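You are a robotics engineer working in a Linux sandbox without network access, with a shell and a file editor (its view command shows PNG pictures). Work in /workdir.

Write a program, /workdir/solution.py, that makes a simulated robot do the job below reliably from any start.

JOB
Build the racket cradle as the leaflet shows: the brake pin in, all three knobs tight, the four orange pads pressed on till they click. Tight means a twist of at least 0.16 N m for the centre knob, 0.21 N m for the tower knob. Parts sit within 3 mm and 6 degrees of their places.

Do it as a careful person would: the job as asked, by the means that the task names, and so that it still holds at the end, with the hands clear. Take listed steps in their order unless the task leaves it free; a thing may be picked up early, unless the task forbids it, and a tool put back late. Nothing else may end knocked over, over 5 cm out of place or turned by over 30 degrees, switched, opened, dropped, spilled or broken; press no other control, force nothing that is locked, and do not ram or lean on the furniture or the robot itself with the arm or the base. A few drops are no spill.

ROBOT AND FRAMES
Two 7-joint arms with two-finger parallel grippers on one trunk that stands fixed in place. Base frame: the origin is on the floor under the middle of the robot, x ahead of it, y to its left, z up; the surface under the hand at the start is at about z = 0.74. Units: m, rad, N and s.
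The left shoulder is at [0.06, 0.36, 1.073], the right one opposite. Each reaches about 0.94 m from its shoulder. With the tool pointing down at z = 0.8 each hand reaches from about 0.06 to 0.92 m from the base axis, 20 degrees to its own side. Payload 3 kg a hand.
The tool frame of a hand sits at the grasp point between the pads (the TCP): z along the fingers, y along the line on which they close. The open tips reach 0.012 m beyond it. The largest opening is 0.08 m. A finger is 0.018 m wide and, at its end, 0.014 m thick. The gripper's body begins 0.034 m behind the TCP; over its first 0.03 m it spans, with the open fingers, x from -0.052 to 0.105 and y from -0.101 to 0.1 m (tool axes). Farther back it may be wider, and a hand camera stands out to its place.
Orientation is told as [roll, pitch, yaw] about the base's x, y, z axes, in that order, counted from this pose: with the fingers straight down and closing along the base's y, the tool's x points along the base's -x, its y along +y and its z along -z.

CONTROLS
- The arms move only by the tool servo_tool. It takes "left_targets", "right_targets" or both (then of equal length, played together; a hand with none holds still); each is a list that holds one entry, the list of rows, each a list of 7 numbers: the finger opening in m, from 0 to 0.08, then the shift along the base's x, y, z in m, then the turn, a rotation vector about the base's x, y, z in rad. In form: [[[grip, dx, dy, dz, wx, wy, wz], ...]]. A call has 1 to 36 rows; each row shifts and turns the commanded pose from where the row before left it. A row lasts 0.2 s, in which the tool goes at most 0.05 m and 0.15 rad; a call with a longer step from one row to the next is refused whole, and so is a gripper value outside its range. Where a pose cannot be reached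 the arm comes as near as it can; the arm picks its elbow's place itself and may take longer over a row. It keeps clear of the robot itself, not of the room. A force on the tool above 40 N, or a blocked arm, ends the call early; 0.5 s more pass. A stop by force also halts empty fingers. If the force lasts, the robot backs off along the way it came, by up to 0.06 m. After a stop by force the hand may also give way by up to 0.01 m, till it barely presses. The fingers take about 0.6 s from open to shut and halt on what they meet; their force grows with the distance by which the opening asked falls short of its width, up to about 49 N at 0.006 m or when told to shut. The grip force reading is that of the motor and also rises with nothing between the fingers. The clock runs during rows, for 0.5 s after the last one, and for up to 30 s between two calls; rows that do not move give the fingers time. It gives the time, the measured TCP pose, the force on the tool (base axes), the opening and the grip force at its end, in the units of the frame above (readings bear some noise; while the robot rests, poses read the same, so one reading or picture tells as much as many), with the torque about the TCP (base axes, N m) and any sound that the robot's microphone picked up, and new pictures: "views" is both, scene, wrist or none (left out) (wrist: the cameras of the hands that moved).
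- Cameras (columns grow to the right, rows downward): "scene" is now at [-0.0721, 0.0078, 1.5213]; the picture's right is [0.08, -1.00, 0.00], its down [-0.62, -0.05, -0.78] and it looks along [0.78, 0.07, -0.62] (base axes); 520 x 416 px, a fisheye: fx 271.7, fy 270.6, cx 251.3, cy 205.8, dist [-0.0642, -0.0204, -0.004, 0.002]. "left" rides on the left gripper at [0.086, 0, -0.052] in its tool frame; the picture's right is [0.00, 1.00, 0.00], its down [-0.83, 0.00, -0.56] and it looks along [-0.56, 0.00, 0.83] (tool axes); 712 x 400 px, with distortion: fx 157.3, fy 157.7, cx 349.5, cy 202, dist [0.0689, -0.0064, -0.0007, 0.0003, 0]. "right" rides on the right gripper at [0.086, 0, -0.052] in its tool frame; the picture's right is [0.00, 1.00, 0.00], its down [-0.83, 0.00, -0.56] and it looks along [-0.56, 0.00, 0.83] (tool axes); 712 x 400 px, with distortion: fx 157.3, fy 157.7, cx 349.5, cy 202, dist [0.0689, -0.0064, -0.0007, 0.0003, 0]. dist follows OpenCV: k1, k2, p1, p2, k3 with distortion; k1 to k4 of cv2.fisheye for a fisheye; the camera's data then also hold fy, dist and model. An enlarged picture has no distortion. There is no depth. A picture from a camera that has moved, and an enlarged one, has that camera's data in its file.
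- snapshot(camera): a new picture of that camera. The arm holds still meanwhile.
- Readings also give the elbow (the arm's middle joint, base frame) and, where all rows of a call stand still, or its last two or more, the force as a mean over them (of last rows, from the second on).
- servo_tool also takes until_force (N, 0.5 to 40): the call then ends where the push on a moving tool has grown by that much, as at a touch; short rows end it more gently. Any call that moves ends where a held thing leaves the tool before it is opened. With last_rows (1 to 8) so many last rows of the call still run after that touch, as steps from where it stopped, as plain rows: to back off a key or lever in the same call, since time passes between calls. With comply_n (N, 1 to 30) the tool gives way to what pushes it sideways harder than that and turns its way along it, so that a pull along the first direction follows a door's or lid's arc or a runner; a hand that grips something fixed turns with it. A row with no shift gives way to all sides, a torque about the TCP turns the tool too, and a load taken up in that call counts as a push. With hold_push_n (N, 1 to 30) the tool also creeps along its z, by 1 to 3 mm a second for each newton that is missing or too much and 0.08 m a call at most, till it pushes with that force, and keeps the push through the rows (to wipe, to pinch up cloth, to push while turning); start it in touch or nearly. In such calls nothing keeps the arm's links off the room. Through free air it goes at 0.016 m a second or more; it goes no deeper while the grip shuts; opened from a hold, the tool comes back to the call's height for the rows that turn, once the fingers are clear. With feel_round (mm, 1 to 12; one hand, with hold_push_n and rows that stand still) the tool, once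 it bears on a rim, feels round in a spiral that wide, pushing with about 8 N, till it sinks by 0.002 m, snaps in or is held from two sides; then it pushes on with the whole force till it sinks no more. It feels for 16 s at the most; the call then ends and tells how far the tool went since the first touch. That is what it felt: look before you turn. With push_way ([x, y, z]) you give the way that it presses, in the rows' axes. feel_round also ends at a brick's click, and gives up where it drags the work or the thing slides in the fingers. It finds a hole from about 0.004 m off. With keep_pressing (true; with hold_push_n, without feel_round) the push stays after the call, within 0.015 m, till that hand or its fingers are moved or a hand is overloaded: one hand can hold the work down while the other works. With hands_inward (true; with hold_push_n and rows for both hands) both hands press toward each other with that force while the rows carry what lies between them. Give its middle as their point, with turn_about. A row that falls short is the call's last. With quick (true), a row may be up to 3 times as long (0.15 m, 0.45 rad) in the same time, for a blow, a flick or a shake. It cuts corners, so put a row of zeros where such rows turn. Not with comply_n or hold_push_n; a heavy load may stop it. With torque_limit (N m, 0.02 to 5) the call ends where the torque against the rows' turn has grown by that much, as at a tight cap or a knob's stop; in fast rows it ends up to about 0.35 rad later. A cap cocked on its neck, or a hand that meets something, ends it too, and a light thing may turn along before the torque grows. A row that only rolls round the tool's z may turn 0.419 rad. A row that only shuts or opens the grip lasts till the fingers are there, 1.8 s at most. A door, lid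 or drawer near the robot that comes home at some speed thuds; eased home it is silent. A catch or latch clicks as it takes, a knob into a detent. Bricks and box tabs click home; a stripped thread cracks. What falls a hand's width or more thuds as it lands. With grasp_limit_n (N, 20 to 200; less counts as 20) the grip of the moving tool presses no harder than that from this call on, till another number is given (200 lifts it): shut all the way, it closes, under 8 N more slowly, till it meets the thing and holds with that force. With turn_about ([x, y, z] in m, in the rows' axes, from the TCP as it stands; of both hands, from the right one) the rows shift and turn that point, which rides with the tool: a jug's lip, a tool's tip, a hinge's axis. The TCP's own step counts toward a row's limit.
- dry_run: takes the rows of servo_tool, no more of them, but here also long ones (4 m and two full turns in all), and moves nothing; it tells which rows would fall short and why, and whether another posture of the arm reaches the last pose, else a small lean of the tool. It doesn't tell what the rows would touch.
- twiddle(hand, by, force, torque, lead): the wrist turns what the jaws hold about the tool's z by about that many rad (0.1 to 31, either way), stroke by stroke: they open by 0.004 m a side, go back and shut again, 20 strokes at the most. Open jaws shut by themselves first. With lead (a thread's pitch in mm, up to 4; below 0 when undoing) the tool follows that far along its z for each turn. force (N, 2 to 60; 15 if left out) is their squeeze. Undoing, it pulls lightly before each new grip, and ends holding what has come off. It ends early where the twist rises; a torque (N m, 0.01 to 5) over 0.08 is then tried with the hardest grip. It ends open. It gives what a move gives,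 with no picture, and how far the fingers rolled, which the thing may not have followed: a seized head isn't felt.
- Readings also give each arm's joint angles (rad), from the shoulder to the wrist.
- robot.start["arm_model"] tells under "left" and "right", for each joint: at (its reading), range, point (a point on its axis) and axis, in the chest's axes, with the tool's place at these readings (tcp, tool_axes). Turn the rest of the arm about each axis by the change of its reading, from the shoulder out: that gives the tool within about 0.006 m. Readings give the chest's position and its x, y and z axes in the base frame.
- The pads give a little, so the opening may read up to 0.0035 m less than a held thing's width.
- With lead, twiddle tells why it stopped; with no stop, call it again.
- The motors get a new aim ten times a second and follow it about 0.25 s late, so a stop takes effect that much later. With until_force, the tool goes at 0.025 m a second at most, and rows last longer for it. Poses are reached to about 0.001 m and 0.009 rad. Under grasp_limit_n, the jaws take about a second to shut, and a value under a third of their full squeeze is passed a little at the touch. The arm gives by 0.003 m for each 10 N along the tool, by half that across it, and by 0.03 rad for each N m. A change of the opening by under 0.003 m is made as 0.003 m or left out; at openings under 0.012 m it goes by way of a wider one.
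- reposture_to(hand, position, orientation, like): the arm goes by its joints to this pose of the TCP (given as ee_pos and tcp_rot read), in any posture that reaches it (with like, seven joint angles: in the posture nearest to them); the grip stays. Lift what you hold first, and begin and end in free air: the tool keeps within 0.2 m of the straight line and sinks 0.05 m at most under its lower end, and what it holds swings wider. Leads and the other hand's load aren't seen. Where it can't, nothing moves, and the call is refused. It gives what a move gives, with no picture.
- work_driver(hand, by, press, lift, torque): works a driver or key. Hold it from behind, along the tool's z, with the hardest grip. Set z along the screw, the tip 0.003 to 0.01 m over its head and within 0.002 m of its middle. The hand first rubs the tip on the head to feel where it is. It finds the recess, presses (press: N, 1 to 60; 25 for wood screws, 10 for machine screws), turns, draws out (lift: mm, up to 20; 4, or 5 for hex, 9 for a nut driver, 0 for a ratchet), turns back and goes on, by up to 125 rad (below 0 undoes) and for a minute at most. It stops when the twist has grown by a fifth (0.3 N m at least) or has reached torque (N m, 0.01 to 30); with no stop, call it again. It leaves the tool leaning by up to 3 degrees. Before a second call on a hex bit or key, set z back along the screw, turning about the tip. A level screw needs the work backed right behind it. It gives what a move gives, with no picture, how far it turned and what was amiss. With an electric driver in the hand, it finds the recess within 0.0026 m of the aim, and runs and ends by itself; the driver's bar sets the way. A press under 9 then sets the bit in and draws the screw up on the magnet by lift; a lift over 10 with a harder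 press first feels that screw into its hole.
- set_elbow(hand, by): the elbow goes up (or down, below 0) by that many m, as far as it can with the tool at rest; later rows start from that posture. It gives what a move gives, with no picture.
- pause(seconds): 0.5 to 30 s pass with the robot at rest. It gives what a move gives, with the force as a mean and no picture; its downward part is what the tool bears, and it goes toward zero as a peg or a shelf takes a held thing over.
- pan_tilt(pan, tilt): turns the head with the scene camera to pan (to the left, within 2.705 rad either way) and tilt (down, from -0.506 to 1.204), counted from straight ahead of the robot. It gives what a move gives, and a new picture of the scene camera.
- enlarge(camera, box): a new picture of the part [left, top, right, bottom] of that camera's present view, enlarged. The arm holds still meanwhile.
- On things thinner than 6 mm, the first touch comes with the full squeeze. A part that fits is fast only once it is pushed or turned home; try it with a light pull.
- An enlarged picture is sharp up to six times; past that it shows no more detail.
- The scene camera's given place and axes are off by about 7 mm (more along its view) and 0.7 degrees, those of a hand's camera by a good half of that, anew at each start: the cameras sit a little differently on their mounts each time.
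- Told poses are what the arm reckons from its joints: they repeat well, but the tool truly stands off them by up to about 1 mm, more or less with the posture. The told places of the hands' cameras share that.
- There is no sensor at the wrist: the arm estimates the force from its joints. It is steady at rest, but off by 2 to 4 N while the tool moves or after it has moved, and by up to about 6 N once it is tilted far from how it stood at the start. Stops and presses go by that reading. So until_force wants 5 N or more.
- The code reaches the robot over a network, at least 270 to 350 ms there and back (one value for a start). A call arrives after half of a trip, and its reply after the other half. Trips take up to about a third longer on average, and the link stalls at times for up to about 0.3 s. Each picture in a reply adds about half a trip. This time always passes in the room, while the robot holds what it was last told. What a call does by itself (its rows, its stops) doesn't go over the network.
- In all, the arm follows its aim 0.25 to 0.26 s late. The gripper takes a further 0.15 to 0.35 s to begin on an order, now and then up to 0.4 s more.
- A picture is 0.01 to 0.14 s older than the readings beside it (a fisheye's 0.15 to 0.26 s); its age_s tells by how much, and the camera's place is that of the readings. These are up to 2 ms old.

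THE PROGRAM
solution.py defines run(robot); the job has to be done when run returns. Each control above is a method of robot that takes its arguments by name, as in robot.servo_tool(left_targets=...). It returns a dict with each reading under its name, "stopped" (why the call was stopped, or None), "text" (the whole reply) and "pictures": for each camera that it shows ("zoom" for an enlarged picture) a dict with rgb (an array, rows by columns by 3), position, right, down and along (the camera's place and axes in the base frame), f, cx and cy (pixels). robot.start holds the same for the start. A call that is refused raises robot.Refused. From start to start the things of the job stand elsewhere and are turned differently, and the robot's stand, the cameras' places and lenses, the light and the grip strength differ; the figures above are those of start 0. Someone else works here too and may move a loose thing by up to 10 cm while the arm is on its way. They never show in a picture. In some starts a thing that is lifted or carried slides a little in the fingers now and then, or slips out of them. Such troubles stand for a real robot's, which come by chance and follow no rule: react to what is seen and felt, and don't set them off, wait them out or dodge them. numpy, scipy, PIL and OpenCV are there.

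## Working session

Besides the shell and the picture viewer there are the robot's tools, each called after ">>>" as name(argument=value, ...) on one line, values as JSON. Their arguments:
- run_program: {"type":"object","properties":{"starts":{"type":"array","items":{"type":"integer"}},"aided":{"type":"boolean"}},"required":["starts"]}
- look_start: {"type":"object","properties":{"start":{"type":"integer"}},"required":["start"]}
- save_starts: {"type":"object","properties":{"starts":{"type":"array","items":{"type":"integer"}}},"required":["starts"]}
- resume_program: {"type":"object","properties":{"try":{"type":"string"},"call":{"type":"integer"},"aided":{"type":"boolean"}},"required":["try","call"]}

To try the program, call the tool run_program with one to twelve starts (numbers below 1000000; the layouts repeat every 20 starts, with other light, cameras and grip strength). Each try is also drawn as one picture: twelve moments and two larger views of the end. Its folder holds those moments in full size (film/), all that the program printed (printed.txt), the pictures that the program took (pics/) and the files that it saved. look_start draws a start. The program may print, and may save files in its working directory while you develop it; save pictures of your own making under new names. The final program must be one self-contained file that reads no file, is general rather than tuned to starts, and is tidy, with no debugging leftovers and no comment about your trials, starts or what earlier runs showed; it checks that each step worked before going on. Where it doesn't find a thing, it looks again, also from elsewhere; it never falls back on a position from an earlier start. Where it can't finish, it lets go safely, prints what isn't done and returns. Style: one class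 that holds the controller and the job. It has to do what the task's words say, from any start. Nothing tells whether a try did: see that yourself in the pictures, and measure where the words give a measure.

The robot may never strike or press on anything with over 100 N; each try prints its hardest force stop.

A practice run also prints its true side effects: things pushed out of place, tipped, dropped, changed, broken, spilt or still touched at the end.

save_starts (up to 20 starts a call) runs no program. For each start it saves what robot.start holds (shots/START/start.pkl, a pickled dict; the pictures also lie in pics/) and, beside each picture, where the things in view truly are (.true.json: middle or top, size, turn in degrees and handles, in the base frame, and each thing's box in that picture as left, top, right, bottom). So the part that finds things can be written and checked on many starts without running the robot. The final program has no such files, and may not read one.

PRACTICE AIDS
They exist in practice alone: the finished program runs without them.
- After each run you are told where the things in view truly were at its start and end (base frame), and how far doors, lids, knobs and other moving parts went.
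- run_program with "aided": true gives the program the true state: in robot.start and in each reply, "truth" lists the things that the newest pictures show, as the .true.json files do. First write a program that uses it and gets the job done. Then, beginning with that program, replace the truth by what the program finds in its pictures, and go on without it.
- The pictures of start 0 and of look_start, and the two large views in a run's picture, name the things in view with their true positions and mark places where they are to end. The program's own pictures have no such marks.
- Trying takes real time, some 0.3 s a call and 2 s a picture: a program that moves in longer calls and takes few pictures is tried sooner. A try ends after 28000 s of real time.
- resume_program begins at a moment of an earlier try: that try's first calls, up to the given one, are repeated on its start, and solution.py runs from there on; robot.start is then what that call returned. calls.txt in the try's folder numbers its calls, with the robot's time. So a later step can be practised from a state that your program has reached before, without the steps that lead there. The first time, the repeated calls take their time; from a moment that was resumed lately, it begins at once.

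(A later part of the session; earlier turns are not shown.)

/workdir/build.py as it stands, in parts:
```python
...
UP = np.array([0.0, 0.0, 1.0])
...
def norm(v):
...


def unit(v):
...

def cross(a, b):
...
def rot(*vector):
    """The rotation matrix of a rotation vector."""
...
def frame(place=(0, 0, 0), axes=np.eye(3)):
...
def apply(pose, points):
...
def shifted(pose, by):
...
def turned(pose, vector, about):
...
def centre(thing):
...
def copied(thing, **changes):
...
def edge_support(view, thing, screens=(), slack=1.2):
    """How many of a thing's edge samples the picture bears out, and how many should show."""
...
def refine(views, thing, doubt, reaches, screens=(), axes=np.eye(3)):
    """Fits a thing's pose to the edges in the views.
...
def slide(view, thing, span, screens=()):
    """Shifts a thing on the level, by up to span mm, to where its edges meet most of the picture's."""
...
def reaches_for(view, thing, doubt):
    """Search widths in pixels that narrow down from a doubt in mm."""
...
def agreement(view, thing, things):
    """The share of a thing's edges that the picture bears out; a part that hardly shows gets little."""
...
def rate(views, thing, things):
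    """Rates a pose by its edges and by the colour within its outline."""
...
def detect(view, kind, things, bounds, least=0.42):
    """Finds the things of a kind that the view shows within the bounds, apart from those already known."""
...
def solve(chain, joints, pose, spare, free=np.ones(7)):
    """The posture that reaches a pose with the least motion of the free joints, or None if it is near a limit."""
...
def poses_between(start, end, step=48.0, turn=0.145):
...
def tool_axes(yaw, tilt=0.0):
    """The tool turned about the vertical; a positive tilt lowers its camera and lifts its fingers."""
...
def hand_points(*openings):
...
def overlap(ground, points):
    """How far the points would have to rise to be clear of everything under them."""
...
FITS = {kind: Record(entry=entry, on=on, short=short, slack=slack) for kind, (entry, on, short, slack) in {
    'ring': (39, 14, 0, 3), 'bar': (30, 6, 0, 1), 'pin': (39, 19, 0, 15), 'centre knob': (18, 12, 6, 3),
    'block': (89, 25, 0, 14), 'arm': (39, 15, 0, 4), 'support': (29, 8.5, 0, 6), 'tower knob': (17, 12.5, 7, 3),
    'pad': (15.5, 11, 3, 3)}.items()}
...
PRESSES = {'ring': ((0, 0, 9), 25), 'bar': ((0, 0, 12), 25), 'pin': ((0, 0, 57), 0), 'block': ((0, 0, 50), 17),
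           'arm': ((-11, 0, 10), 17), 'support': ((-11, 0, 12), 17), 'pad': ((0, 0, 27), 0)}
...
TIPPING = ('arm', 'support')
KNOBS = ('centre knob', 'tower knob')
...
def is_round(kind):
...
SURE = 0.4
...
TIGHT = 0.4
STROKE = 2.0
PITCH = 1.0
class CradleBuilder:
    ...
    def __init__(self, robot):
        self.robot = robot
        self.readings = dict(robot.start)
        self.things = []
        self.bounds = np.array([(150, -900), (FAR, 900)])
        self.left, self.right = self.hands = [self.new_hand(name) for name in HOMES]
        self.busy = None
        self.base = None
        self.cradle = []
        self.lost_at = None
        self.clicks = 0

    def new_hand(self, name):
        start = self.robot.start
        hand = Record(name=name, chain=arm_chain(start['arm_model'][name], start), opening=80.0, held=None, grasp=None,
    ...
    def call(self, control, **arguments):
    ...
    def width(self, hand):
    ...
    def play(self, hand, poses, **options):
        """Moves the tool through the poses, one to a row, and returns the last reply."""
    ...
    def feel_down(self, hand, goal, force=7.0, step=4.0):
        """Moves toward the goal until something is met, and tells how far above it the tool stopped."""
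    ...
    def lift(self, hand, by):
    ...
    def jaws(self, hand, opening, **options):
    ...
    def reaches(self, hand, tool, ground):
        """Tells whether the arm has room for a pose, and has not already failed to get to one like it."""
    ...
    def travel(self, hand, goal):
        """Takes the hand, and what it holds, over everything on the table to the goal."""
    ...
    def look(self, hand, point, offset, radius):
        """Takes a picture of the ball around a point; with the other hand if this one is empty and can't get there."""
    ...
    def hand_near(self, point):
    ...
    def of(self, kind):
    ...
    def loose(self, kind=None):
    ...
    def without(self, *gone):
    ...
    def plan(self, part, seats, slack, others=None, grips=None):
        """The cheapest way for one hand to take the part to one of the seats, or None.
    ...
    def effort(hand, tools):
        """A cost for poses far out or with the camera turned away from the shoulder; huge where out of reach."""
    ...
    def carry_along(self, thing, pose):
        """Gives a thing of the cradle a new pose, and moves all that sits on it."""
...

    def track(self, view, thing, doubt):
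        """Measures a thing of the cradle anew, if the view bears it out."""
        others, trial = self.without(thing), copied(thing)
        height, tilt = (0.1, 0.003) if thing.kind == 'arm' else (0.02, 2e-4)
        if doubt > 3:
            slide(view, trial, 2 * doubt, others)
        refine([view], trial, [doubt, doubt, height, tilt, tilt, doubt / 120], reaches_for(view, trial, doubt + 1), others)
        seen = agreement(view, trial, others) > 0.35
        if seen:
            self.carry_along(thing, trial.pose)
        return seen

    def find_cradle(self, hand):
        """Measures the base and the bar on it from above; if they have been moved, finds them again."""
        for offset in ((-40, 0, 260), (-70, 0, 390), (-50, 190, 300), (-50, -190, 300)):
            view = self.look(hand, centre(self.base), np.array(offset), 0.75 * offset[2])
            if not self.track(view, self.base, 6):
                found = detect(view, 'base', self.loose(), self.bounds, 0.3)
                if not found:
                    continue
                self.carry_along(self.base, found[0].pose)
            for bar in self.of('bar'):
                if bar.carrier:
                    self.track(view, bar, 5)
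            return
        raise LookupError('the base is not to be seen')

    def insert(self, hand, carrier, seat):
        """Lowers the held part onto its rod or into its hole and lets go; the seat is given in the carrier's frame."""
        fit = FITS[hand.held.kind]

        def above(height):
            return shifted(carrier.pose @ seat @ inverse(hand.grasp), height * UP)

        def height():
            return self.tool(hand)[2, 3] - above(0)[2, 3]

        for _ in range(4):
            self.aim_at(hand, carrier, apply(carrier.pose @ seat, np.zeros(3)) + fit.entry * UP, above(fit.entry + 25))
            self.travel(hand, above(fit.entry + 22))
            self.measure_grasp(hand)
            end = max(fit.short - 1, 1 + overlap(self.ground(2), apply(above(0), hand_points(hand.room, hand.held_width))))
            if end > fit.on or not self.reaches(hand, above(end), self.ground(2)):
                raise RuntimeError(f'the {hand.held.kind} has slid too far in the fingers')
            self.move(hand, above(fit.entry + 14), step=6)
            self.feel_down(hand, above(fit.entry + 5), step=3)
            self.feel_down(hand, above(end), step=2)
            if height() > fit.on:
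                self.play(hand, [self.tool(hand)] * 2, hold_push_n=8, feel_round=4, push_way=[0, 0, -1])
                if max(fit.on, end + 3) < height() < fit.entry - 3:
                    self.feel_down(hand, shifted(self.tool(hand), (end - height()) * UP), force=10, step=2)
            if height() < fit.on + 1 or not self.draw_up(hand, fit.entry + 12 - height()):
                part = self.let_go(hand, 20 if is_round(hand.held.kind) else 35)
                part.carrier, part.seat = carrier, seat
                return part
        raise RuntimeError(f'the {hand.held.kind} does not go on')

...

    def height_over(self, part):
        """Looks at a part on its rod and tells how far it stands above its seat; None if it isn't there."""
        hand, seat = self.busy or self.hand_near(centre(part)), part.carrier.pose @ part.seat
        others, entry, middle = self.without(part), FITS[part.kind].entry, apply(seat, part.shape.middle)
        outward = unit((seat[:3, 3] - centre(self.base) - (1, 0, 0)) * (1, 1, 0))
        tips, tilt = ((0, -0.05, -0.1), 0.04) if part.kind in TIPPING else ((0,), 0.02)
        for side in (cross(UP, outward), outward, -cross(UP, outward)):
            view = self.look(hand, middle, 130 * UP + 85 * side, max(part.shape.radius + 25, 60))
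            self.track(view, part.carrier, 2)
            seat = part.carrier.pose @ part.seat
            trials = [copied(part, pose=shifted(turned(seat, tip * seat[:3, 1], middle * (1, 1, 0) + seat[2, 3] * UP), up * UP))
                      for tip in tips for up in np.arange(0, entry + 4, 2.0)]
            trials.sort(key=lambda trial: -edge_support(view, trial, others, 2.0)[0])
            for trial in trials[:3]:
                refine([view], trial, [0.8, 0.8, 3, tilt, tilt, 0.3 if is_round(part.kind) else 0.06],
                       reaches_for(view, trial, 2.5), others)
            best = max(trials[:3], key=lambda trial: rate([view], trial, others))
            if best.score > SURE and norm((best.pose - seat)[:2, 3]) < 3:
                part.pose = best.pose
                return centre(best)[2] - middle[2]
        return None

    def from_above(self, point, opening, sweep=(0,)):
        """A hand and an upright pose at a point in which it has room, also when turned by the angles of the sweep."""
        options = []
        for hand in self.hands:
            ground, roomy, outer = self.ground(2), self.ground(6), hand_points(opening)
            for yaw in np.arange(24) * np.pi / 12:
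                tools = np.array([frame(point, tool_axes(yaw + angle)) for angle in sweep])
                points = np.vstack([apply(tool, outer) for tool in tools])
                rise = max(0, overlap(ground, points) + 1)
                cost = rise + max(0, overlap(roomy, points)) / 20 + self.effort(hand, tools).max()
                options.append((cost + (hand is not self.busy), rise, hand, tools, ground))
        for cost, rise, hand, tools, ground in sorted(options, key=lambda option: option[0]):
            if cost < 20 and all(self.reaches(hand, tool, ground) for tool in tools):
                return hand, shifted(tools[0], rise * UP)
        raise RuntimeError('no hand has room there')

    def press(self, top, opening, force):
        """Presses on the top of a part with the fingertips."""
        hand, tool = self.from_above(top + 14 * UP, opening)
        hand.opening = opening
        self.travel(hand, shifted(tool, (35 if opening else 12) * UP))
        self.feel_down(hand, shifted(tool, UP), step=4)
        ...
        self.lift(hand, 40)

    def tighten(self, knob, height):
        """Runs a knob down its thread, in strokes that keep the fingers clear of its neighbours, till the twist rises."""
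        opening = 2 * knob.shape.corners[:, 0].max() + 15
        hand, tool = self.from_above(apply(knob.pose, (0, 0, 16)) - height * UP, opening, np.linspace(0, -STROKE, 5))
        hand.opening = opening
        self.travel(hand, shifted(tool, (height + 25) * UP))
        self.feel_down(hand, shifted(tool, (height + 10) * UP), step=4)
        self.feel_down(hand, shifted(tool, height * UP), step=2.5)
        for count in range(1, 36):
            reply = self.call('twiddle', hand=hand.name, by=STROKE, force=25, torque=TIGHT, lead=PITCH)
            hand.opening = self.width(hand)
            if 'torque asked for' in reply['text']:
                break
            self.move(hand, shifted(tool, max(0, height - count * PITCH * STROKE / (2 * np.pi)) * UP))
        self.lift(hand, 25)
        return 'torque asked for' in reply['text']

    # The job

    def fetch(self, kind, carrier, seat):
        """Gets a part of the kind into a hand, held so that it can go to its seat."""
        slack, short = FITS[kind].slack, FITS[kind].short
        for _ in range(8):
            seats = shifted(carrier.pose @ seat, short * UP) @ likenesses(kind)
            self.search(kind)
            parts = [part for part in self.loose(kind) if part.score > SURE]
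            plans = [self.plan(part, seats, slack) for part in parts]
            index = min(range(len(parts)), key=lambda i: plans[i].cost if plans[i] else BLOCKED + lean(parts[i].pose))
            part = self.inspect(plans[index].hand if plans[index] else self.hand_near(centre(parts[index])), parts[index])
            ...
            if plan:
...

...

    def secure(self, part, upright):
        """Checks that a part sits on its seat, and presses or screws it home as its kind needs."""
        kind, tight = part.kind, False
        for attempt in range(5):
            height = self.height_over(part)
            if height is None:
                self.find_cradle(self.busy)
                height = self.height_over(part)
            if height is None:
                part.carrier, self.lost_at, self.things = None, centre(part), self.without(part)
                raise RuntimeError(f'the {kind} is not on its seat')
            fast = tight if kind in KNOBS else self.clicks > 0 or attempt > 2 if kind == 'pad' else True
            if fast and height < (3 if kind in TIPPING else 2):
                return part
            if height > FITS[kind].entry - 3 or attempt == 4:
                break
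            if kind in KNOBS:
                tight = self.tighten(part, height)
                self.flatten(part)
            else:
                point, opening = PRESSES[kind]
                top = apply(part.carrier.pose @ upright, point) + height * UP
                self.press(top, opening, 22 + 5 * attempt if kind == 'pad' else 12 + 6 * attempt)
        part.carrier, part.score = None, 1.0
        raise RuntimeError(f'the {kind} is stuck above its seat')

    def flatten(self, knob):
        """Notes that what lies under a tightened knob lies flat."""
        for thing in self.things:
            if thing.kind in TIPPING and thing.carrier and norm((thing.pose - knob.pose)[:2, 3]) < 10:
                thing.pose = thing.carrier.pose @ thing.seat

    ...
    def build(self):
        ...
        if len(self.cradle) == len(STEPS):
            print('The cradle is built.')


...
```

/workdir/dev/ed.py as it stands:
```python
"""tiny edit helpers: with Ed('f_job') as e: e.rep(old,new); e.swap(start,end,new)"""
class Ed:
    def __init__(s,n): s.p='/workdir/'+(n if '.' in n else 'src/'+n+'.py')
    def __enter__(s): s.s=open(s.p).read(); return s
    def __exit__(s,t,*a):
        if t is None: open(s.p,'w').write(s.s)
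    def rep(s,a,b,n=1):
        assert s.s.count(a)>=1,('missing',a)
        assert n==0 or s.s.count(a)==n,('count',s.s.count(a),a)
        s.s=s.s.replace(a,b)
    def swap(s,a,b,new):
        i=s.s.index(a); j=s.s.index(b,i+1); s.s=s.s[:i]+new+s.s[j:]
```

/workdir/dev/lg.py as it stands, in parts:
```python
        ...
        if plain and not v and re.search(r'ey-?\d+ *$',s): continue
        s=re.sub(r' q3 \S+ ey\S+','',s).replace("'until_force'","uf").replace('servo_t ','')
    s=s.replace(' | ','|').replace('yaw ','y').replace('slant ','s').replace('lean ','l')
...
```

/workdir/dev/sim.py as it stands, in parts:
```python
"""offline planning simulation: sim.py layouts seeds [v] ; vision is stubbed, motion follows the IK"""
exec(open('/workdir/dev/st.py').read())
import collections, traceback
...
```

```bash
cd /workdir; sed -n 898,965p runs/023_start3/log.txt | sed -E 's/ q3 \S+ ey\S+//; s/\{.by.*lead.: 1.0\}//' | cut -c1-330 | awk '{print substr($0,5,250)}'; sed -n 334,345p runs/023_start3/log.txt | cut -c1-600
```

```text
> tighten tower knob(671.1 333.0 880.4 | yaw 13.6 lean 1.5) s0.84 6.78
  > from_above [670.7, 333.1, 889.6] 46.41 [0.0, -0.5, -1.0, -1.5, -2.0]
  < from_above [left, (670.7 333.1 889.6 | yaw 30.0 slant 0.0)] 
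  #388 t920 repostu l 0  (670.7 332.9 932.9 | yaw 30.1 slant 0.3) w46.2 F[-2, -1, 0] Tz0.04  
  #389 t921 servo_t l 1  (670.5 333.3 921.6 | yaw 30.0 slant 0.3) w46.2 F[0, 0, 3] Tz0.04  
  #390 t923 servo_t l 4 {'until_force': 7.0} (670.6 333.0 905.9 | yaw 30.1 slant 0.4) w46.2 F[1, -1, 2] Tz-0.08  
  #391 t924 servo_t l 4 {'until_force': 7.0} (671.2 332.7 896.6 | yaw 30.0 slant 0.2) w46.2 F[0, 0, 1] Tz-0.01  
  #392 t933 twiddle l 0  (670.8 333.1 896.6 | yaw -84.6 slant 0.4) w47.0 F[1, 0, 0] Tz-0.07  fingers rolled: 2.007 | strokes: 2
  #393 t937 servo_t l 14  (671.4 332.6 897.1 | yaw 30.0 slant 0.2) w47.0 F[-1, 1, 1] Tz0.06  
  #394 t945 twiddle l 0  (670.8 334.1 896.5 | yaw -84.6 slant 0.1) w48.3 F[-1, 0, 1] Tz-0.03  fingers rolled: 2.007 | strokes: 2
  #395 t949 servo_t l 14  (671.3 332.6 895.1 | yaw 30.0 slant 0.1) w48.3 F[1, 0, 1] Tz-0.03  
  #396 t958 twiddle l 0  (671.1 334.2 894.3 | yaw -84.7 slant 0.1) w45.6 F[-1, 0, 2] Tz0.02  fingers rolled: 2.007 | strokes: 2
  #397 t961 servo_t l 14  (671.6 332.4 896.0 | yaw 30.5 slant 0.1) w45.6 F[-1, 0, 2] Tz0.06  
  #398 t970 twiddle l 0  (672.4 334.3 896.2 | yaw -84.6 slant 0.1) w48.3 F[-1, 0, 1] Tz0.05  fingers rolled: 2.007 | strokes: 2
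  #399 t974 servo_t l 14  (671.2 332.9 894.5 | yaw 30.6 slant 0.2) w48.3 F[1, 1, -1] Tz0.03  
  #400 t982 twiddle l 0  (673.5 335.2 894.9 | yaw -84.5 slant 0.2) w45.4 F[-2, 0, 2] Tz0.00  fingers rolled: 2.007 | strokes: 2
  #401 t986 servo_t l 14  (670.4 332.2 895.1 | yaw 30.1 slant 0.2) w45.4 F[-2, 1, 2] Tz0.07  
  #402 t995 twiddle l 0  (674.2 335.6 896.0 | yaw -84.7 slant 0.2) w48.3 F[-1, -1, 0] Tz-0.13  fingers rolled: 2.007 | strokes: 2
  #403 t998 servo_t l 14  (669.9 333.3 893.9 | yaw 30.3 slant 0.1) w48.3 F[2, 1, -1] Tz0.11  
  #404 t1007 twiddle l 0  (673.3 335.5 894.3 | yaw -84.6 slant 0.1) w45.1 F[0, 2, 0] Tz0.07  fingers rolled: 2.007 | strokes: 2
  #405 t1010 servo_t l 14  (670.4 332.5 894.8 | yaw 30.2 slant 0.1) w45.1 F[0, 0, 0] Tz0.10  
  #406 t1019 twiddle l 0  (673.3 335.4 894.5 | yaw -84.7 slant 0.2) w48.3 F[-1, 1, 2] Tz0.13  fingers rolled: 2.007 | strokes: 2
  #407 t1023 servo_t l 14  (670.6 332.2 895.0 | yaw 30.4 slant 0.4) w48.3 F[0, 0, 0] Tz-0.12  
  #408 t1032 twiddle l 0  (673.6 336.1 895.0 | yaw -84.5 slant 0.4) w46.2 F[-1, 2, 1] Tz0.02  fingers rolled: 2.007 | strokes: 2
  #409 t1035 servo_t l 14  (670.6 333.7 893.8 | yaw 30.4 slant 0.2) w46.2 F[-2, -1, 1] Tz-0.11  
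  #410 t1044 twiddle l 0  (674.1 336.3 894.1 | yaw -84.6 slant 0.3) w48.3 F[-1, 0, 1] Tz0.12  fingers rolled: 2.007 | strokes: 2
  #411 t1047 servo_t l 14  (671.2 333.8 893.0 | yaw 30.5 slant 0.2) w48.3 F[0, 0, 0] Tz0.08  
  #412 t1056 twiddle l 0  (672.3 335.6 893.5 | yaw -84.5 slant 0.3) w45.6 F[-2, -1, 1] Tz-0.09  fingers rolled: 2.007 | strokes: 2
  #413 t1060 servo_t l 14  (671.0 333.7 893.6 | yaw 30.4 slant 0.3) w45.6 F[0, 0, 1] Tz-0.05  
  #414 t1068 twiddle l 0  (672.4 333.8 894.0 | yaw -84.3 slant 0.2) w48.3 F[-2, 0, 3] Tz0.04  fingers rolled: 2.007 | strokes: 2
  #415 t1072 servo_t l 14  (671.5 333.0 892.7 | yaw 30.1 slant 0.4) w48.3 F[-1, 0, 0] Tz-0.02  
  #416 t1080 twiddle l 0  (676.9 339.5 893.3 | yaw -84.7 slant 0.2) w45.1 F[-2, 0, 1] Tz-0.02  fingers rolled: 2.007 | strokes: 2
  #417 t1084 servo_t l 14  (671.0 333.1 891.4 | yaw 30.0 slant 0.3) w45.1 F[-1, 2, 1] Tz0.05  
  #418 t1092 twiddle l 0  (676.4 338.7 892.4 | yaw -84.7 slant 0.2) w48.3 F[-3, 0, 1] Tz0.06  fingers rolled: 2.007 | strokes: 2
  #419 t1096 servo_t l 14  (670.5 334.3 893.1 | yaw 29.7 slant 0.2) w48.3 F[0, 1, 1] Tz0.17  
  #420 t1106 twiddle l 0  (674.8 338.1 892.4 | yaw -84.7 slant 0.2) w45.1 F[0, 0, 1] Tz-0.07  fingers rolled: 2.007 | strokes: 2
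  #421 t1110 servo_t l 14  (671.6 333.0 891.7 | yaw 30.1 slant 0.2) w45.1 F[1, 0, 1] Tz-0.06  
  #422 t1118 twiddle l 0  (677.5 339.8 892.2 | yaw -84.8 slant 0.2) w48.3 F[1, 1, 1] Tz0.08  fingers rolled: 2.007 | strokes: 2
  #423 t1122 servo_t l 14  (666.8 328.5 892.7 | yaw 29.2 slant 0.9) w48.1 F[-14, -4, 6] Tz-0.66  
  #424 t1126 twiddle l 0  (663.1 327.1 891.9 | yaw 28.7 slant 1.0) w0.0 F[-1, 0, 3] Tz-0.01 the jaws are shut, and hold nothing fingers rolled: 0.0 | strokes: 0
  #425 t1126 servo_t l 1  (667.2 329.0 890.3 | yaw 29.6 slant 0.3) w0.0 F[-15, -9, 4] Tz-0.02  
  #426 t1129 twiddle l 0  (663.7 328.4 891.2 | yaw 29.7 slant 0.2) w0.0 F[-2, 0, 0] Tz0.03 the jaws are shut, and hold nothing fingers rolled: 0.0 | strokes: 0
  #427 t1130 servo_t l 1  (667.1 329.0 890.3 | yaw 29.8 slant 0.5) w0.0 F[-14, -8, 2] Tz-0.16  
  #428 t1132 twiddle l 0  (663.8 329.0 890.9 | yaw 30.0 slant 0.4) w0.0 F[-2, -1, 1] Tz-0.16 the jaws are shut, and hold nothing fingers rolled: 0.0 | strokes: 0
  #429 t1133 servo_t l 1  (667.0 329.2 890.3 | yaw 29.6 slant 0.4) w0.0 F[-14, -6, 2] Tz-0.27  
  #430 t1136 twiddle l 0  (663.8 328.8 890.8 | yaw 29.9 slant 0.1) w0.0 F[-1, 0, 1] Tz-0.12 the jaws are shut, and hold nothing fingers rolled: 0.0 | strokes: 0
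  #431 t1137 servo_t l 1  (667.3 329.3 890.2 | yaw 29.6 slant 0.5) w0.0 F[-15, -9, 2] Tz-0.29  
  #432 t1139 twiddle l 0  (664.0 329.0 890.5 | yaw 29.8 slant 0.3) w0.0 F[-1, 0, 1] Tz-0.07 the jaws are shut, and hold nothing fingers rolled: 0.0 | strokes: 0
  #433 t1140 servo_t l 1  (667.0 329.2 890.0 | yaw 30.0 slant 0.3) w0.0 F[-14, -5, 3] Tz-0.14  
  #434 t1142 twiddle l 0  (664.2 329.0 890.6 | yaw 30.0 slant 0.4) w0.0 F[-2, 0, 2] Tz-0.08 the jaws are shut, and hold nothing fingers rolled: 0.0 | strokes: 0
  #435 t1143 servo_t l 1  (667.0 329.4 889.9 | yaw 29.8 slant 0.3) w0.0 F[-13, -7, 4] Tz-0.04  
  #436 t1146 twiddle l 0  (663.9 329.1 890.7 | yaw 29.9 slant 0.2) w0.0 F[-3, -1, 2] Tz-0.03 the jaws are shut, and hold nothing fingers rolled: 0.0 | strokes: 0
  #437 t1147 servo_t l 1  (667.2 329.6 890.0 | yaw 29.6 slant 0.3) w0.0 F[-16, -7, 4] Tz-0.29  
  #438 t1149 twiddle l 0  (664.0 328.8 890.5 | yaw 29.9 slant 0.4) w0.0 F[-3, 0, 0] Tz-0.16 the jaws are shut, and hold nothing fingers rolled: 0.0 | strokes: 0
  #439 t1150 servo_t l 1  (667.0 329.4 889.8 | yaw 29.5 slant 0.6) w0.0 F[-12, -7, 2] Tz-0.17  
  #440 t1152 twiddle l 0  (664.1 328.9 890.8 | yaw 29.9 slant 0.2) w0.0 F[-2, 0, 1] Tz-0.07 the jaws are shut, and hold nothing fingers rolled: 0.0 | strokes: 0
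  #441 t1154 servo_t l 1  (667.3 329.4 890.3 | yaw 29.5 slant 0.6) w0.0 F[-14, -6, 3] Tz-0.08  
  #442 t1156 twiddle l 0  (663.9 329.0 890.6 | yaw 29.9 slant 0.2) w0.0 F[-2, 0, 1] Tz0.01 the jaws are shut, and hold nothing fingers rolled: 0.0 | strokes: 0
  #443 t1157 servo_t l 1  (667.3 329.5 890.0 | yaw 29.6 slant 0.5) w0.0 F[-12, -10, 5] Tz-0.09  
  #444 t1159 twiddle l 0  (664.0 329.1 890.5 | yaw 30.0 slant 0.2) w0.0 F[-1, -2, 2] Tz-0.03 the jaws are shut, and hold nothing fingers rolled: 0.0 | strokes: 0
  #445 t1160 servo_t l 1  (667.6 329.4 890.2 | yaw 29.7 slant 0.5) w0.0 F[-14, -7, 4] Tz-0.05  
  #446 t1162 twiddle l 0  (664.2 329.2 890.5 | yaw 29.7 slant 0.4) w0.0 F[-1, 0, 1] Tz0.08 the jaws are shut, and hold nothing fingers rolled: 0.0 | strokes: 0
  #447 t1164 servo_t l 1  (667.5 329.3 890.4 | yaw 29.8 slant 0.0) w0.0 F[-12, -7, 3] Tz0.00  
  #448 t1166 twiddle l 0  (664.1 329.1 890.4 | yaw 29.8 slant 0.1) w0.0 F[-1, -2, 1] Tz0.09 the jaws are shut, and hold nothing fingers rolled: 0.0 | strokes: 0
  #449 t1167 servo_t l 1  (667.0 329.5 889.9 | yaw 29.5 slant 0.3) w0.0 F[-11, -8, 4] Tz0.06  
  #450 t1169 twiddle l 0  (664.2 329.0 890.8 | yaw 29.8 slant 0.0) w0.0 F[-1, -1, 0] Tz0.08 the jaws are shut, and hold nothing fingers rolled: 0.0 | strokes: 0
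  #451 t1170 servo_t l 1  (667.3 329.5 890.1 | yaw 30.0 slant 0.4) w0.0 F[-13, -6, 4] Tz-0.07  
  #452 t1173 twiddle l 0  (663.9 329.1 890.7 | yaw 30.0 slant 0.4) w0.0 F[-2, 0, 1] Tz0.02 the jaws are shut, and hold nothing fingers rolled: 0.0 | strokes: 0
    > tighten centre knob(669.6 173.5 808.0 | yaw 41.6 lean 0.6) s0.82 7.03
      > from_above [669.5, 173.4, 817.0] 52.30 [0.0, -0.5, -1.0, -1.5, -2.0]
      < from_above [left, (669.5 173.4 817.0 | yaw 30.0 slant 0.0)] 
      > park right
        #138 t270 repostu r 0  (299.6 -580.3 1119.7 | yaw -0.1 slant 0.1) w52.3 F[0, 0, 1] Tz0.13 q3 -0.02 ey-259  
      #139 t275 repostu l 0  (669.4 173.4 848.4 | yaw 30.0 slant 0.2) w58.8 F[-2, 2, 3] Tz-0.04 q3 -0.03 ey286  
      #140 t276 servo_t l 1  (669.4 173.5 848.7 | yaw 30.0 slant 0.2) w51.9 F[-2, 2, 4] Tz-0.03 q3 -0.03 ey286  
      #141 t278 servo_t l 4 {'until_force': 7.0} (669.4 173.7 833.8 | yaw 30.0 slant 0.3) w51.9 F[0, 1, 4] Tz0.12 q3 -0.03 ey283  
      #142 t280 servo_t l 4 {'until_force': 7.0} (669.7 172.7 824.8 | yaw 30.0 slant 0.2) w51.9 F[0, 1, 3] Tz0.02 q3 -0.03 ey283  
      #143 t288 twiddle l 0 {'by': 2.0, 'force': 25, 'torque': 0.4, 'lead': 1.0} (668.2 174.0 824.3 | yaw -84.6 slant 0.0) w55.6 F[0, 0, 2] Tz-0.10 q3 0.35 ey340  fingers rolled: 2.007 | strokes: 2
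      #144 t292 servo_t l 14  (669.2 173.9 825.0 | yaw 30.3 slant 0.3) w55.6 F[-2, -2, 1] Tz0.05 q3 -0.04 ey282  
      #145 t300 twiddle l 0 {'by': 2.0, 'force': 25, 'torque': 0.4, 'lead': 1.0} (668.1 173.9 824.4 | yaw -84.3 slant 0.2) w55.4 F[-1, 1, 1] Tz0.04 q3 0.34 ey339  fingers rolled: 2.007 | strokes: 2
```

```bash
cd /workdir; for s in 0 2 7 8; do echo start $s; grep -h "until_force': \(2[0-9]\|3[0-9]\)\|heard\|< height_over .* pad" runs/023_start$s/log.txt | sed -E "s/ q3 \S+ ey\S+//; s/servo_t //; s/\| yaw[^)]*\)//; s/'until_force': //" | cut -c1-170 | sed 's/^ *//' ; done; grep -h "< height_over" runs/023_*/log.txt | sed -E 's/ *< height_over (\S*) ([a-z ]*)\(.* s([0-9.]*).*/\2|\1|\3/' | python -c "
import sys,collections
d=collections.defaultdict(list)
for l in sys.stdin:
    p=l.strip().split('|')
    if len(p)==3 and p[1]: d[p[0]].append((float(p[1]),float(p[2])))
for k,v in d.items(): print(k,'h',sorted(round(a,1) for a,b in v),'score min',sorted(b for a,b in v)[:4])
"; cat /tmp/sim1.txt
```

```text
start 0
< height_over 1.51 pad(379.8 267.6 892.8  s0.81 
#539 t1506 r 22 {22} (379.3 268.1 931.9  w0.0 F[-2, -1, 1] Tz0.22 stopped in row 18 (right hand): TOUCH 
< height_over 1.59 pad(380.1 267.5 892.8  s0.81 
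#545 t1516 r 22 {27} (379.2 267.6 930.8  w0.0 F[-2, -1, -1] Tz0.06 stopped in row 20 (right hand): TOUCH heard: snap
< height_over 0.33 pad(380.2 267.5 891.6  s0.81 
< height_over 0.97 pad(315.7 103.8 893.3  s0.79 
#578 t1571 r 21 {22} (316.1 103.5 932.1  w0.0 F[0, -2, 2] Tz0.16 stopped in row 15 (right hand): TOUCH 
< height_over 0.74 pad(315.4 103.9 893.2  s0.79 
#584 t1582 r 21 {27} (315.6 103.7 930.8  w0.0 F[-1, -1, 1] Tz0.34 stopped in row 17 (right hand): TOUCH heard: snap
< height_over -0.57 pad(315.6 103.4 891.9  s0.79 
< height_over 1.17 pad(493.2 35.0 893.1  s0.81 
#619 t1640 r 22 {22} (496.1 36.2 931.9  w0.0 F[-1, -2, 1] Tz0.18 stopped in row 15 (right hand): TOUCH 
< height_over 1.43 pad(493.5 35.6 893.2  s0.81 
#625 t1654 r 22 {27} (495.2 36.4 931.8  w0.0 F[-2, -1, 4] Tz0.11 stopped in row 19 (right hand): TOUCH 
< height_over 1.94 pad(493.7 35.8 893.6  s0.81 
#631 t1668 r 21 {32} (495.1 36.4 930.7  w0.0 F[-2, -2, 2] Tz0.12 stopped in row 21 (right hand): TOUCH heard: snap
< height_over 0.38 pad(494.1 35.2 892.0  s0.81 
< height_over 1.81 pad(555.9 199.5 893.6  s0.66 
#667 t1734 l 22 {22} (556.7 199.3 932.5  w0.0 F[1, 2, 4] Tz-0.16 stopped in row 14 (left hand): TOUCH 
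< height_over 2.27 pad(555.7 199.0 893.9  s0.66 
#673 t1744 l 22 {27} (557.1 198.9 932.5  w0.0 F[0, 1, 4] Tz-0.07 stopped in row 18 (left hand): TOUCH 
< height_over 2.51 pad(555.7 198.8 894.0  s0.66 
#679 t1755 l 21 {32} (556.8 198.7 931.5  w0.0 F[1, 2, 2] Tz-0.11 stopped in row 19 (left hand): TOUCH heard: snap
< height_over 1.55 pad(556.1 199.2 892.9  s0.66 
start 2
< height_over 0.49 pad(473.0 234.6 892.5  s0.77 
#505 t1599 r 22 {22} (472.2 233.4 930.8  w0.0 F[2, 1, 0] Tz-0.02 stopped in row 19 (right hand): TOUCH heard: snap
< height_over -0.52 pad(473.2 234.6 891.4  s0.77 
< height_over 1.85 pad(439.3 61.6 893.8  s0.75 
#537 t1651 r 22 {22} (439.9 61.6 931.9  w0.0 F[1, 0, 2] Tz0.00 stopped in row 15 (right hand): TOUCH 
< height_over 2.12 pad(439.0 61.8 894.1  s0.75 
#543 t1662 r 21 {27} (439.7 60.4 930.8  w0.0 F[1, 1, 0] Tz-0.09 stopped in row 18 (right hand): TOUCH heard: snap
< height_over 0.65 pad(439.3 61.7 892.6  s0.75 
< height_over 1.71 pad(623.8 25.3 892.9  s0.72 
#574 t1716 r 22 {22} (624.1 25.0 931.8  w0.0 F[0, 1, 1] Tz-0.03 stopped in row 17 (right hand): TOUCH 
< height_over 1.28 pad(623.4 24.9 892.3  s0.72 
#580 t1731 r 22 {27} (624.3 24.8 930.7  w0.0 F[0, 1, -1] Tz0.16 stopped in row 19 (right hand): TOUCH heard: snap
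< height_over 0.25 pad(623.3 24.8 891.2  s0.72 
< height_over 1.85 pad(658.6 197.4 893.0  s0.76 
#611 t1795 l 21 {22} (658.7 196.1 932.5  w0.0 F[-1, 1, 3] Tz0.08 stopped in row 15 (left hand): TOUCH 
< height_over 2.67 pad(658.3 198.1 893.7  s0.76 
#617 t1806 l 22 {27} (658.4 198.1 931.1  w0.0 F[-2, 0, 0] Tz0.12 stopped in row 20 (left hand): TOUCH heard: snap
< height_over 1.38 pad(658.6 198.4 892.4  s0.76 
start 7
< height_over 1.16 pad(615.7 140.2 892.5  s0.78 
#528 t1498 r 21 {22} (615.7 142.0 930.6  w0.0 F[1, 3, 2] Tz-0.02 stopped in row 21 (right hand): TOUCH heard: snap
< height_over 0.34 pad(615.4 139.7 891.5  s0.78 
< height_over 1.22 pad(448.9 79.6 892.7  s0.74 
#560 t1552 r 22 {22} (447.6 82.5 929.9  w0.0 F[0, 0, 2] Tz-0.06 stopped in row 19 (right hand): TOUCH heard: snap
< height_over 0.11 pad(450.2 81.4 891.6  s0.74 
< height_over 3.21 pad(515.8 -93.5 894.0  s0.69 
#594 t1606 r 21 {22} (515.6 -94.8 931.1  w0.0 F[-1, -2, 3] Tz0.00 stopped in row 17 (right hand): TOUCH heard: snap
< height_over 1.84 pad(516.6 -93.5 892.5  s0.69 
< height_over 1.02 pad(683.5 -36.8 892.6  s0.59 
#629 t1670 r 22 {22} (688.1 -36.4 929.4  w0.0 F[2, -1, 4] Tz-0.04 stopped in row 22 (right hand): TOUCH heard: snap
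< height_over 0.16 pad(683.9 -36.0 891.7  s0.59 
start 8
< height_over 0.91 pad(573.1 -53.8 892.9  s0.72 
#518 t1469 r 21 {22} (577.9 -53.9 930.2  w0.0 F[1, 1, 1] Tz-0.07 stopped in row 20 (right hand): TOUCH heard: snap
< height_over -0.24 pad(573.6 -52.1 891.7  s0.72 
< height_over 1.65 pad(530.3 118.7 893.0  s0.78 
#550 t1521 r 22 {22} (531.7 121.0 931.1  w0.0 F[2, 4, 2] Tz-0.18 stopped in row 22 (right hand): TOUCH heard: snap
< height_over 0.57 pad(530.4 118.2 892.0  s0.78 
< height_over 1.03 pad(347.9 61.2 892.9  s0.72 
#583 t1592 r 21 {22} (346.5 64.7 929.9  w0.0 F[-1, 0, 2] Tz-0.14 stopped in row 18 (right hand): TOUCH heard: snap
< height_over -0.45 pad(348.8 63.2 891.3  s0.72 
< height_over 0.24 pad(397.3 -106.1 893.2  s0.73 
#616 t1660 r 22 {22} (399.1 -107.3 930.5  w0.0 F[0, -2, 4] Tz-0.02 stopped in row 15 (right hand): TOUCH 
< height_over 0.42 pad(397.4 -105.7 893.3  s0.73 
#622 t1673 r 21 {27} (398.1 -107.6 930.8  w0.0 F[-2, -2, 4] Tz-0.03 stopped in row 15 (right hand): TOUCH 
< height_over 0.69 pad(397.3 -105.2 893.7  s0.73 
#628 t1685 r 21 {32} (397.6 -106.2 930.5  w0.0 F[-3, -2, 5] Tz-0.05 stopped in row 18 (right hand): TOUCH heard: snap
< height_over -1.02 pad(396.6 -104.5 892.0  s0.73 
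ring h [0.1, 0.2, 0.3, 0.3, 0.3, 0.6, 0.7, 0.7] score min [0.82, 0.83, 0.88, 0.88]
bar h [-1.0, -0.3, -0.1, -0.1, 0.1, 0.3, 0.3, 0.5] score min [0.78, 0.81, 0.83, 0.83]
pin h [-1.6, -0.5, -0.2, 0.0, 0.4, 0.7, 1.0] score min [0.52, 0.57, 0.59, 0.6]
centre knob h [-2.2, -1.9, -1.7, -1.4, -0.8, 0.1, 1.2, 6.5, 6.5, 6.8, 7.0, 7.0, 7.1, 7.6] score min [0.73, 0.73, 0.78, 0.78]
block h [-3.8, -3.5, -2.5, -2.0, -1.3, -1.2, -0.8, -0.7, -0.6, -0.2, -0.1, -0.1, 0.3, 0.4] score min [0.74, 0.74, 0.77, 0.81]
arm h [-2.7, -2.5, -1.2, -0.5, -0.4, -0.3, -0.2, -0.2, -0.1, -0.1, -0.0, 0.0, 0.7] score min [0.76, 0.76, 0.79, 0.79]
support h [0.2, 0.8, 0.8, 0.9, 1.0, 1.1, 1.1, 1.2, 1.7, 1.8, 2.4, 2.6] score min [0.63, 0.7, 0.72, 0.73]
tower knob h [-2.5, -1.2, -0.5, -0.4, -0.3, -0.3, 0.4, 1.9, 4.5, 5.8, 6.3, 6.4, 6.5, 6.6, 6.7, 6.8, 6.8, 7.5] score min [0.79, 0.79, 0.8, 0.8]
pad h [-1.0, -0.6, -0.5, -0.5, -0.2, 0.1, 0.2, 0.2, 0.2, 0.3, 0.3, 0.4, 0.4, 0.5, 0.6, 0.7, 0.7, 0.7, 0.9, 1.0, 1.0, 1.0, 1.2, 1.2, 1.2, 1.3, 1.4, 1.4, 1.5, 1.6, 1.6, 1.6, 1.7, 1.8, 1.8, 1.9, 1.9, 1.9, 2.1, 2.3, 2.5, 2.7, 3.2] score min [0.59, 0.59, 0.66, 0.66]
3/2 FAIL@15 cpu34 calls[359, 38] puts2  {'pad: no way is found to take the pad': 8, 'Stopped: the pad could not be put on': 1} ['MOVE block(693.5 -162.6 772.6 | yaw 49.5 lean 87.7) s0.80', 'DROP pad(788.6 274.0 740.0 | yaw 149.8 lean 0.0) s0.80']
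```

```bash
cd /workdir; cat > /tmp/e4.py <<'E'
import sys; sys.path.insert(0,'/workdir/dev')
from ed import Ed
with Ed('f_job') as e:
    e.swap('    def track(','    def insert(','''    def track(self, view, thing, doubt):
        """Measures a thing of the cradle anew, if the view bears it out."""
        others, trials = self.without(thing), []
        height, tilt = (0.1, 0.003) if thing.kind == 'arm' else (0.02, 2e-4)
        for turn in (0, 0.04, -0.04, 0.08, -0.08, 0.13, -0.13) if doubt > 3 else (0,):
            trial = copied(thing, pose=turned(thing.pose, turn * UP, centre(thing)))
            if doubt > 3:
                slide(view, trial, 2 * doubt, others)
            refine([view], trial, [doubt, doubt, height, tilt, tilt, doubt / 120], reaches_for(view, trial, doubt + 1), others)
            trials.append((agreement(view, trial, others) - 0.2 * abs(turn), trial.pose))
        score, pose = max(trials, key=lambda trial: trial[0])
        if score > 0.35:
            self.carry_along(thing, pose)
        return score > 0.35

    def find_cradle(self, hand):
        """Measures the base and the bar on it from above; if they have been moved, finds them again."""
        for offset in ((-40, 0, 260), (-70, 0, 390), (-50, 190, 300), (-50, -190, 300)):
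            view = self.look(hand, centre(self.base), np.array(offset), 0.85 * offset[2])
            if not self.track(view, self.base, 6):
                found = detect(view, 'base', self.loose(), self.bounds, 0.3)
                if not found:
                    continue
                self.carry_along(self.base, found[0].pose)
            for bar in self.of('bar'):
                if bar.carrier:
                    self.track(view, bar, 5)
            return
        raise LookupError('the base is not to be seen')

''')
    e.swap('    def height_over(','    def press(','''    def height_over(self, part):
        """Looks at a part on its rod and tells how far it stands above its seat; None if it isn't there.

        A part that seems to stand high is also seen from the other side.
        """
        hand, seat, heights = self.busy or self.hand_near(centre(part)), part.carrier.pose @ part.seat, []
        others, entry, middle = self.without(part), FITS[part.kind].entry, apply(seat, part.shape.middle)
        outward = unit((seat[:3, 3] - centre(self.base) - (1, 0, 0)) * (1, 1, 0))
        tips, tilt = ((0, -0.05, -0.1), 0.04) if part.kind in TIPPING else ((0,), 0.02)
        for side in (cross(UP, outward), -cross(UP, outward), outward):
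            view = self.look(hand, middle, 130 * UP + 85 * side, max(part.shape.radius + 25, 60))
            self.track(view, part.carrier, 2)
            seat = part.carrier.pose @ part.seat
            trials = [copied(part, pose=shifted(turned(seat, tip * seat[:3, 1], middle * (1, 1, 0) + seat[2, 3] * UP), up * UP))
                      for tip in tips for up in np.arange(0, entry + 4, 2.0)]
            trials.sort(key=lambda trial: -edge_support(view, trial, others, 2.0)[0])
            for trial in trials[:3]:
                refine([view], trial, [0.8, 0.8, 3, tilt, tilt, 0.3 if is_round(part.kind) else 0.06],
                       reaches_for(view, trial, 2.5), others)
            best = max(trials[:3], key=lambda trial: rate([view], trial, others))
            if best.score > SURE and norm((best.pose - seat)[:2, 3]) < 3:
                heights.append(centre(best)[2] - middle[2])
                part.pose = shifted(best.pose, (max(0, np.mean(heights)) - heights[-1]) * UP)
                if len(heights) == 2 or heights[0] < FITS[part.kind].short + 2:
                    break
        return np.mean(heights) if heights else None

    def from_above(self, point, opening, sweep=(0,), line=np.zeros(3)):
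        """A hand and an upright pose at a point in which it has room, also when turned by the angles of the sweep.

        The fingers close along the line, if one is given and room allows.
        """
        options = []
        for hand in self.hands:
            ground, roomy, outer = self.ground(2), self.ground(6), hand_points(opening)
            for yaw in np.arange(24) * np.pi / 12:
                tools = np.array([frame(point, tool_axes(yaw + angle)) for angle in sweep])
                points = np.vstack([apply(tool, outer) for tool in tools])
                rise = max(0, overlap(ground, points) + 1)
                cost = rise + max(0, overlap(roomy, points)) / 20 + self.effort(hand, tools).max()
                options.append((cost + 2 * abs(tools[0, :3, 0] @ line) + (hand is not self.busy), rise, hand, tools, ground))
        for cost, rise, hand, tools, ground in sorted(options, key=lambda option: option[0]):
            if cost < 20 and all(self.reaches(hand, tool, ground) for tool in tools):
                return hand, shifted(tools[0], rise * UP)
        raise RuntimeError('no hand has room there')

''')
    e.swap('    def tighten(','    # The job','''    def tighten(self, knob, height):
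        """Runs a knob down its thread, in strokes that keep the fingers clear of its neighbours; tells whether it got tight.

        Where the cradle gives way, the hand circles round the knob in a stroke; the next one begins on that circle's middle.
        """
        opening, across = 2 * knob.shape.corners[:, 0].max() + 15, knob.carrier.pose[:3, 1] * (knob.carrier is not self.base)
        hand, tool = self.from_above(apply(knob.pose, (0, 0, 16)) - height * UP, opening, np.linspace(0, -STROKE, 5), across)
        hand.opening, chord = opening, (np.eye(3) - rot(0, 0, -STROKE))[:2, :2]
        self.travel(hand, shifted(tool, (height + 25) * UP))
        if any(self.feel_down(hand, shifted(tool, (height + up) * UP), step=step) > 4 for up, step in ((10, 4), (0, 2.5))):
            self.lift(hand, 25)
            return False
        for count in range(1, 36):
            start = self.tool(hand)
            text = self.call('twiddle', hand=hand.name, by=STROKE, force=25, torque=TIGHT, lead=PITCH)['text']
            hand.opening = max(opening, self.width(hand))
            if 'torque asked for' in text or 'hold nothing' in text:
                break
            miss = np.r_[np.linalg.solve(chord, (self.tool(hand) - start)[:2, 3]) + (start - tool)[:2, 3], 0]
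            tool = shifted(tool, unit(miss) * np.clip(norm(miss) - 1.2, 0, 5))
            goal = shifted(tool, max(0, height - count * PITCH * STROKE / (2 * np.pi)) * UP)
            if self.play(hand, poses_between(self.tool(hand), goal), until_force=9)['stopped']:
                break
        self.jaws(hand, opening)
        self.lift(hand, 25)
        return 'torque asked for' in text

''')
    e.swap('    def secure(','    def flatten(','''    def secure(self, part, upright):
        """Checks that a part sits on its seat, and presses or screws it home as its kind needs."""
        kind, tight = part.kind, False
        for attempt in range(6):
            height = self.height_over(part)
            if height is None:
                self.find_cradle(self.busy)
                height = self.height_over(part)
            if height is None:
                part.carrier, self.lost_at, self.things = None, centre(part), self.without(part)
                raise RuntimeError(f'the {kind} is not on its seat')
            fast = tight if kind in KNOBS else self.clicks > 0 or kind != 'pad'
            if fast and height < (3 if kind in TIPPING else 2.2 + 0.4 * attempt):
                return part
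            if height > FITS[kind].entry - 3 or attempt == 5:
                break
            if kind in KNOBS:
                tight = self.tighten(part, max(height, 0))
                self.flatten(part)
                self.find_cradle(self.busy)
            else:
                point, opening = PRESSES[kind]
                top = apply(part.carrier.pose @ upright, point) + height * UP
                self.press(top, opening, min(39, 27 + 6 * attempt if kind == 'pad' else 12 + 5 * attempt))
        if height < 4.5:
            self.doubts.append(f'a {kind} is on, but was not felt or heard to go home')
            return part
        part.carrier, part.score = None, 1.0
        raise RuntimeError(f'the {kind} is stuck above its seat')

''')
    e.rep('''        self.clicks = 0

''','''        self.clicks = 0
        self.doubts = []

''')
    e.rep('''            print('The cradle is built.')''','''            print(f'Not done: {"; ".join(self.doubts)}.' if self.doubts else 'The cradle is built.')''')
    e.rep('''            plans = [self.plan(part, seats, slack) for part in parts]
''','''            parts = [part for part in parts if norm(centre(part) - seats[0, :3, 3]) < part.shape.radius + 25] or parts
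            plans = [self.plan(part, seats, slack) for part in parts]
''')
E
python /tmp/e4.py; cat /tmp/sim1.txt;  python dev/lg.py 023_start4 2 2 v | head -40 | cut -c1-260
```

```text
3/2 FAIL@15 cpu34 calls[359, 38] puts2  {'pad: no way is found to take the pad': 8, 'Stopped: the pad could not be put on': 1} ['MOVE block(693.5 -162.6 772.6 | yaw 49.5 lean 87.7) s0.80', 'DROP pad(788.6 274.0 740.0 | yaw 149.8 lean 0.0) s0.80']
=== STEP 2 pin resume at call 82 cpu 15
< plan plan[right c3.06 take(545.9 -327.8 810.2|y-34.1 s47.0) w18 o28 early0.0 seat(394.2 144.3 762.0|y45.8 l0.0)]
#83 t155 repostu r 0  (597.5 -273.9 874.2|y15.1 s0.2) w58.8 F[3, 2, 0] Tz0.03
#84 picture 29 fetch/inspect
#85 t159 r 6  (621.1 -284.7 874.2|y59.9 s0.2) w58.8 F[0, -1, 1] Tz-0.07
#86 picture 30 fetch/inspect
! RuntimeError the pin is not where it was
! RuntimeError the pin is not where it was
> recover
< plan plan[right c1.91 take(561.2 -329.6 786.2|y-10.6 s31.5) w18 o28 early0.4 seat(394.2 144.3 762.0|y150.8 l0.0)]
#87 t162 r 4  (615.2 -253.9 869.3|y90.1 s0.5) w58.8 F[0, -1, -1] Tz0.07
#88 picture 31 fetch/inspect
#89 t165 r 4  (512.5 -237.4 869.1|y59.6 s0.3) w58.8 F[2, -1, 1] Tz0.10
#90 picture 32 fetch/inspect
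< inspect pin(518.5 -327.5 758.8|y85.5 l54.2) s0.45 pin(518.5 -327.5 758.8|y85.5 l54.2) s0.45
< plan plan[right c1.41 take(561.4 -329.5 789.8|y177.3 s0.0) w18 o32 early0.4 seat(394.2 144.3 762.0|y15.8 l0.0)]
#91 t170 repostu r 0  (561.4 -329.4 844.6|y177.3 s0.2) w58.8 F[1, -1, 2] Tz0.10
#92 t171 r 1  (561.4 -329.5 844.7|y177.2 s0.2) w31.9 F[1, -1, 2] Tz0.09
#93 picture 33 fetch/take
#94 t174 r 9 {uf: 7.0} (561.8 -329.0 800.4|y177.2 s0.2) w31.9 F[0, -2, 1] Tz0.20
#95 t176 r 5 {uf: 7.0} (561.3 -330.2 789.7|y177.7 s0.4) w31.9 F[0, -2, 2] Tz0.13
#96 t178 r 1 {'grasp_limit_n': 200} (561.2 -330.1 789.6|y177.7 s0.5) w16.8 F[1, -2, 1] Tz0.09
#97 picture 34 fetch/take/gauge_grasp/measure_grasp
TRUE pin (569, -331, 772) y147 t39
< measure_grasp  (518.3 -328.6 758.8|y86.0 l54.2) in tool [-43.16   0.    30.48] [-44.  -41.7  85.2]
< gauge_grasp  bias [ 0. -0. -0.] in tool [-43.16   0.    30.48]
#98 t180 r 5 {uf: 14} (561.3 -330.0 804.8|y177.7 s0.5) w16.8 F[1, -3, 0] Tz0.11
< take  pin(518.3 -328.6 758.8|y86.0 l54.2) s0.45
< fetch plan[right c1.41 take(561.4 -329.5 789.8|y177.3 s0.0) w18 o32 early0.4 seat(394.2 144.3 762.0|y15.8 l0.0)]
#99 t182 r 4  (561.0 -330.3 887.0|y177.7 s0.5) w16.8 F[1, -2, -1] Tz0.05
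#100 t187 r 21  (395.4 144.2 893.8|y108.8 s54.7) w16.8 F[3, -2, 1] Tz-0.06
#101 picture 35 insert/aim_at
TRUE pin (401, 126, 890) y13 t93
< track True base(441.6 172.4 740.0|y-149.1 l0.0) s0.74
#102 t189 r 1  (393.9 143.6 875.7|y108.8 s54.3) w16.8 F[2, -2, 1] Tz0.10
#103 picture 36 insert/measure_grasp
TRUE pin (400, 125, 872) y14 t92
< measure_grasp  (402.7 116.0 832.6|y15.4 l33.4) in tool [-18.16   0.56  48.67] [-18.  -15.1  91.8]
#104 t191 r 5  (393.9 144.9 867.2|y109.0 s21.0) w16.8 F[3, 0, 0] Tz-0.04
#105 t193 r 4 {uf: 7.0} (394.2 144.7 857.3|y109.5 s21.0) w16.8 F[2, 0, 0] Tz-0.04Traceback (most recent call last):
  File "/workdir/dev/lg.py", line 21, in <module>
    print(s[:330])
    ~~~~~^^^^^^^^^
BrokenPipeError: [Errno 32] Broken pipe
```

```bash
cd /workdir; python dev/show.py 023_start4 29-34
```

```text
(no output)
```

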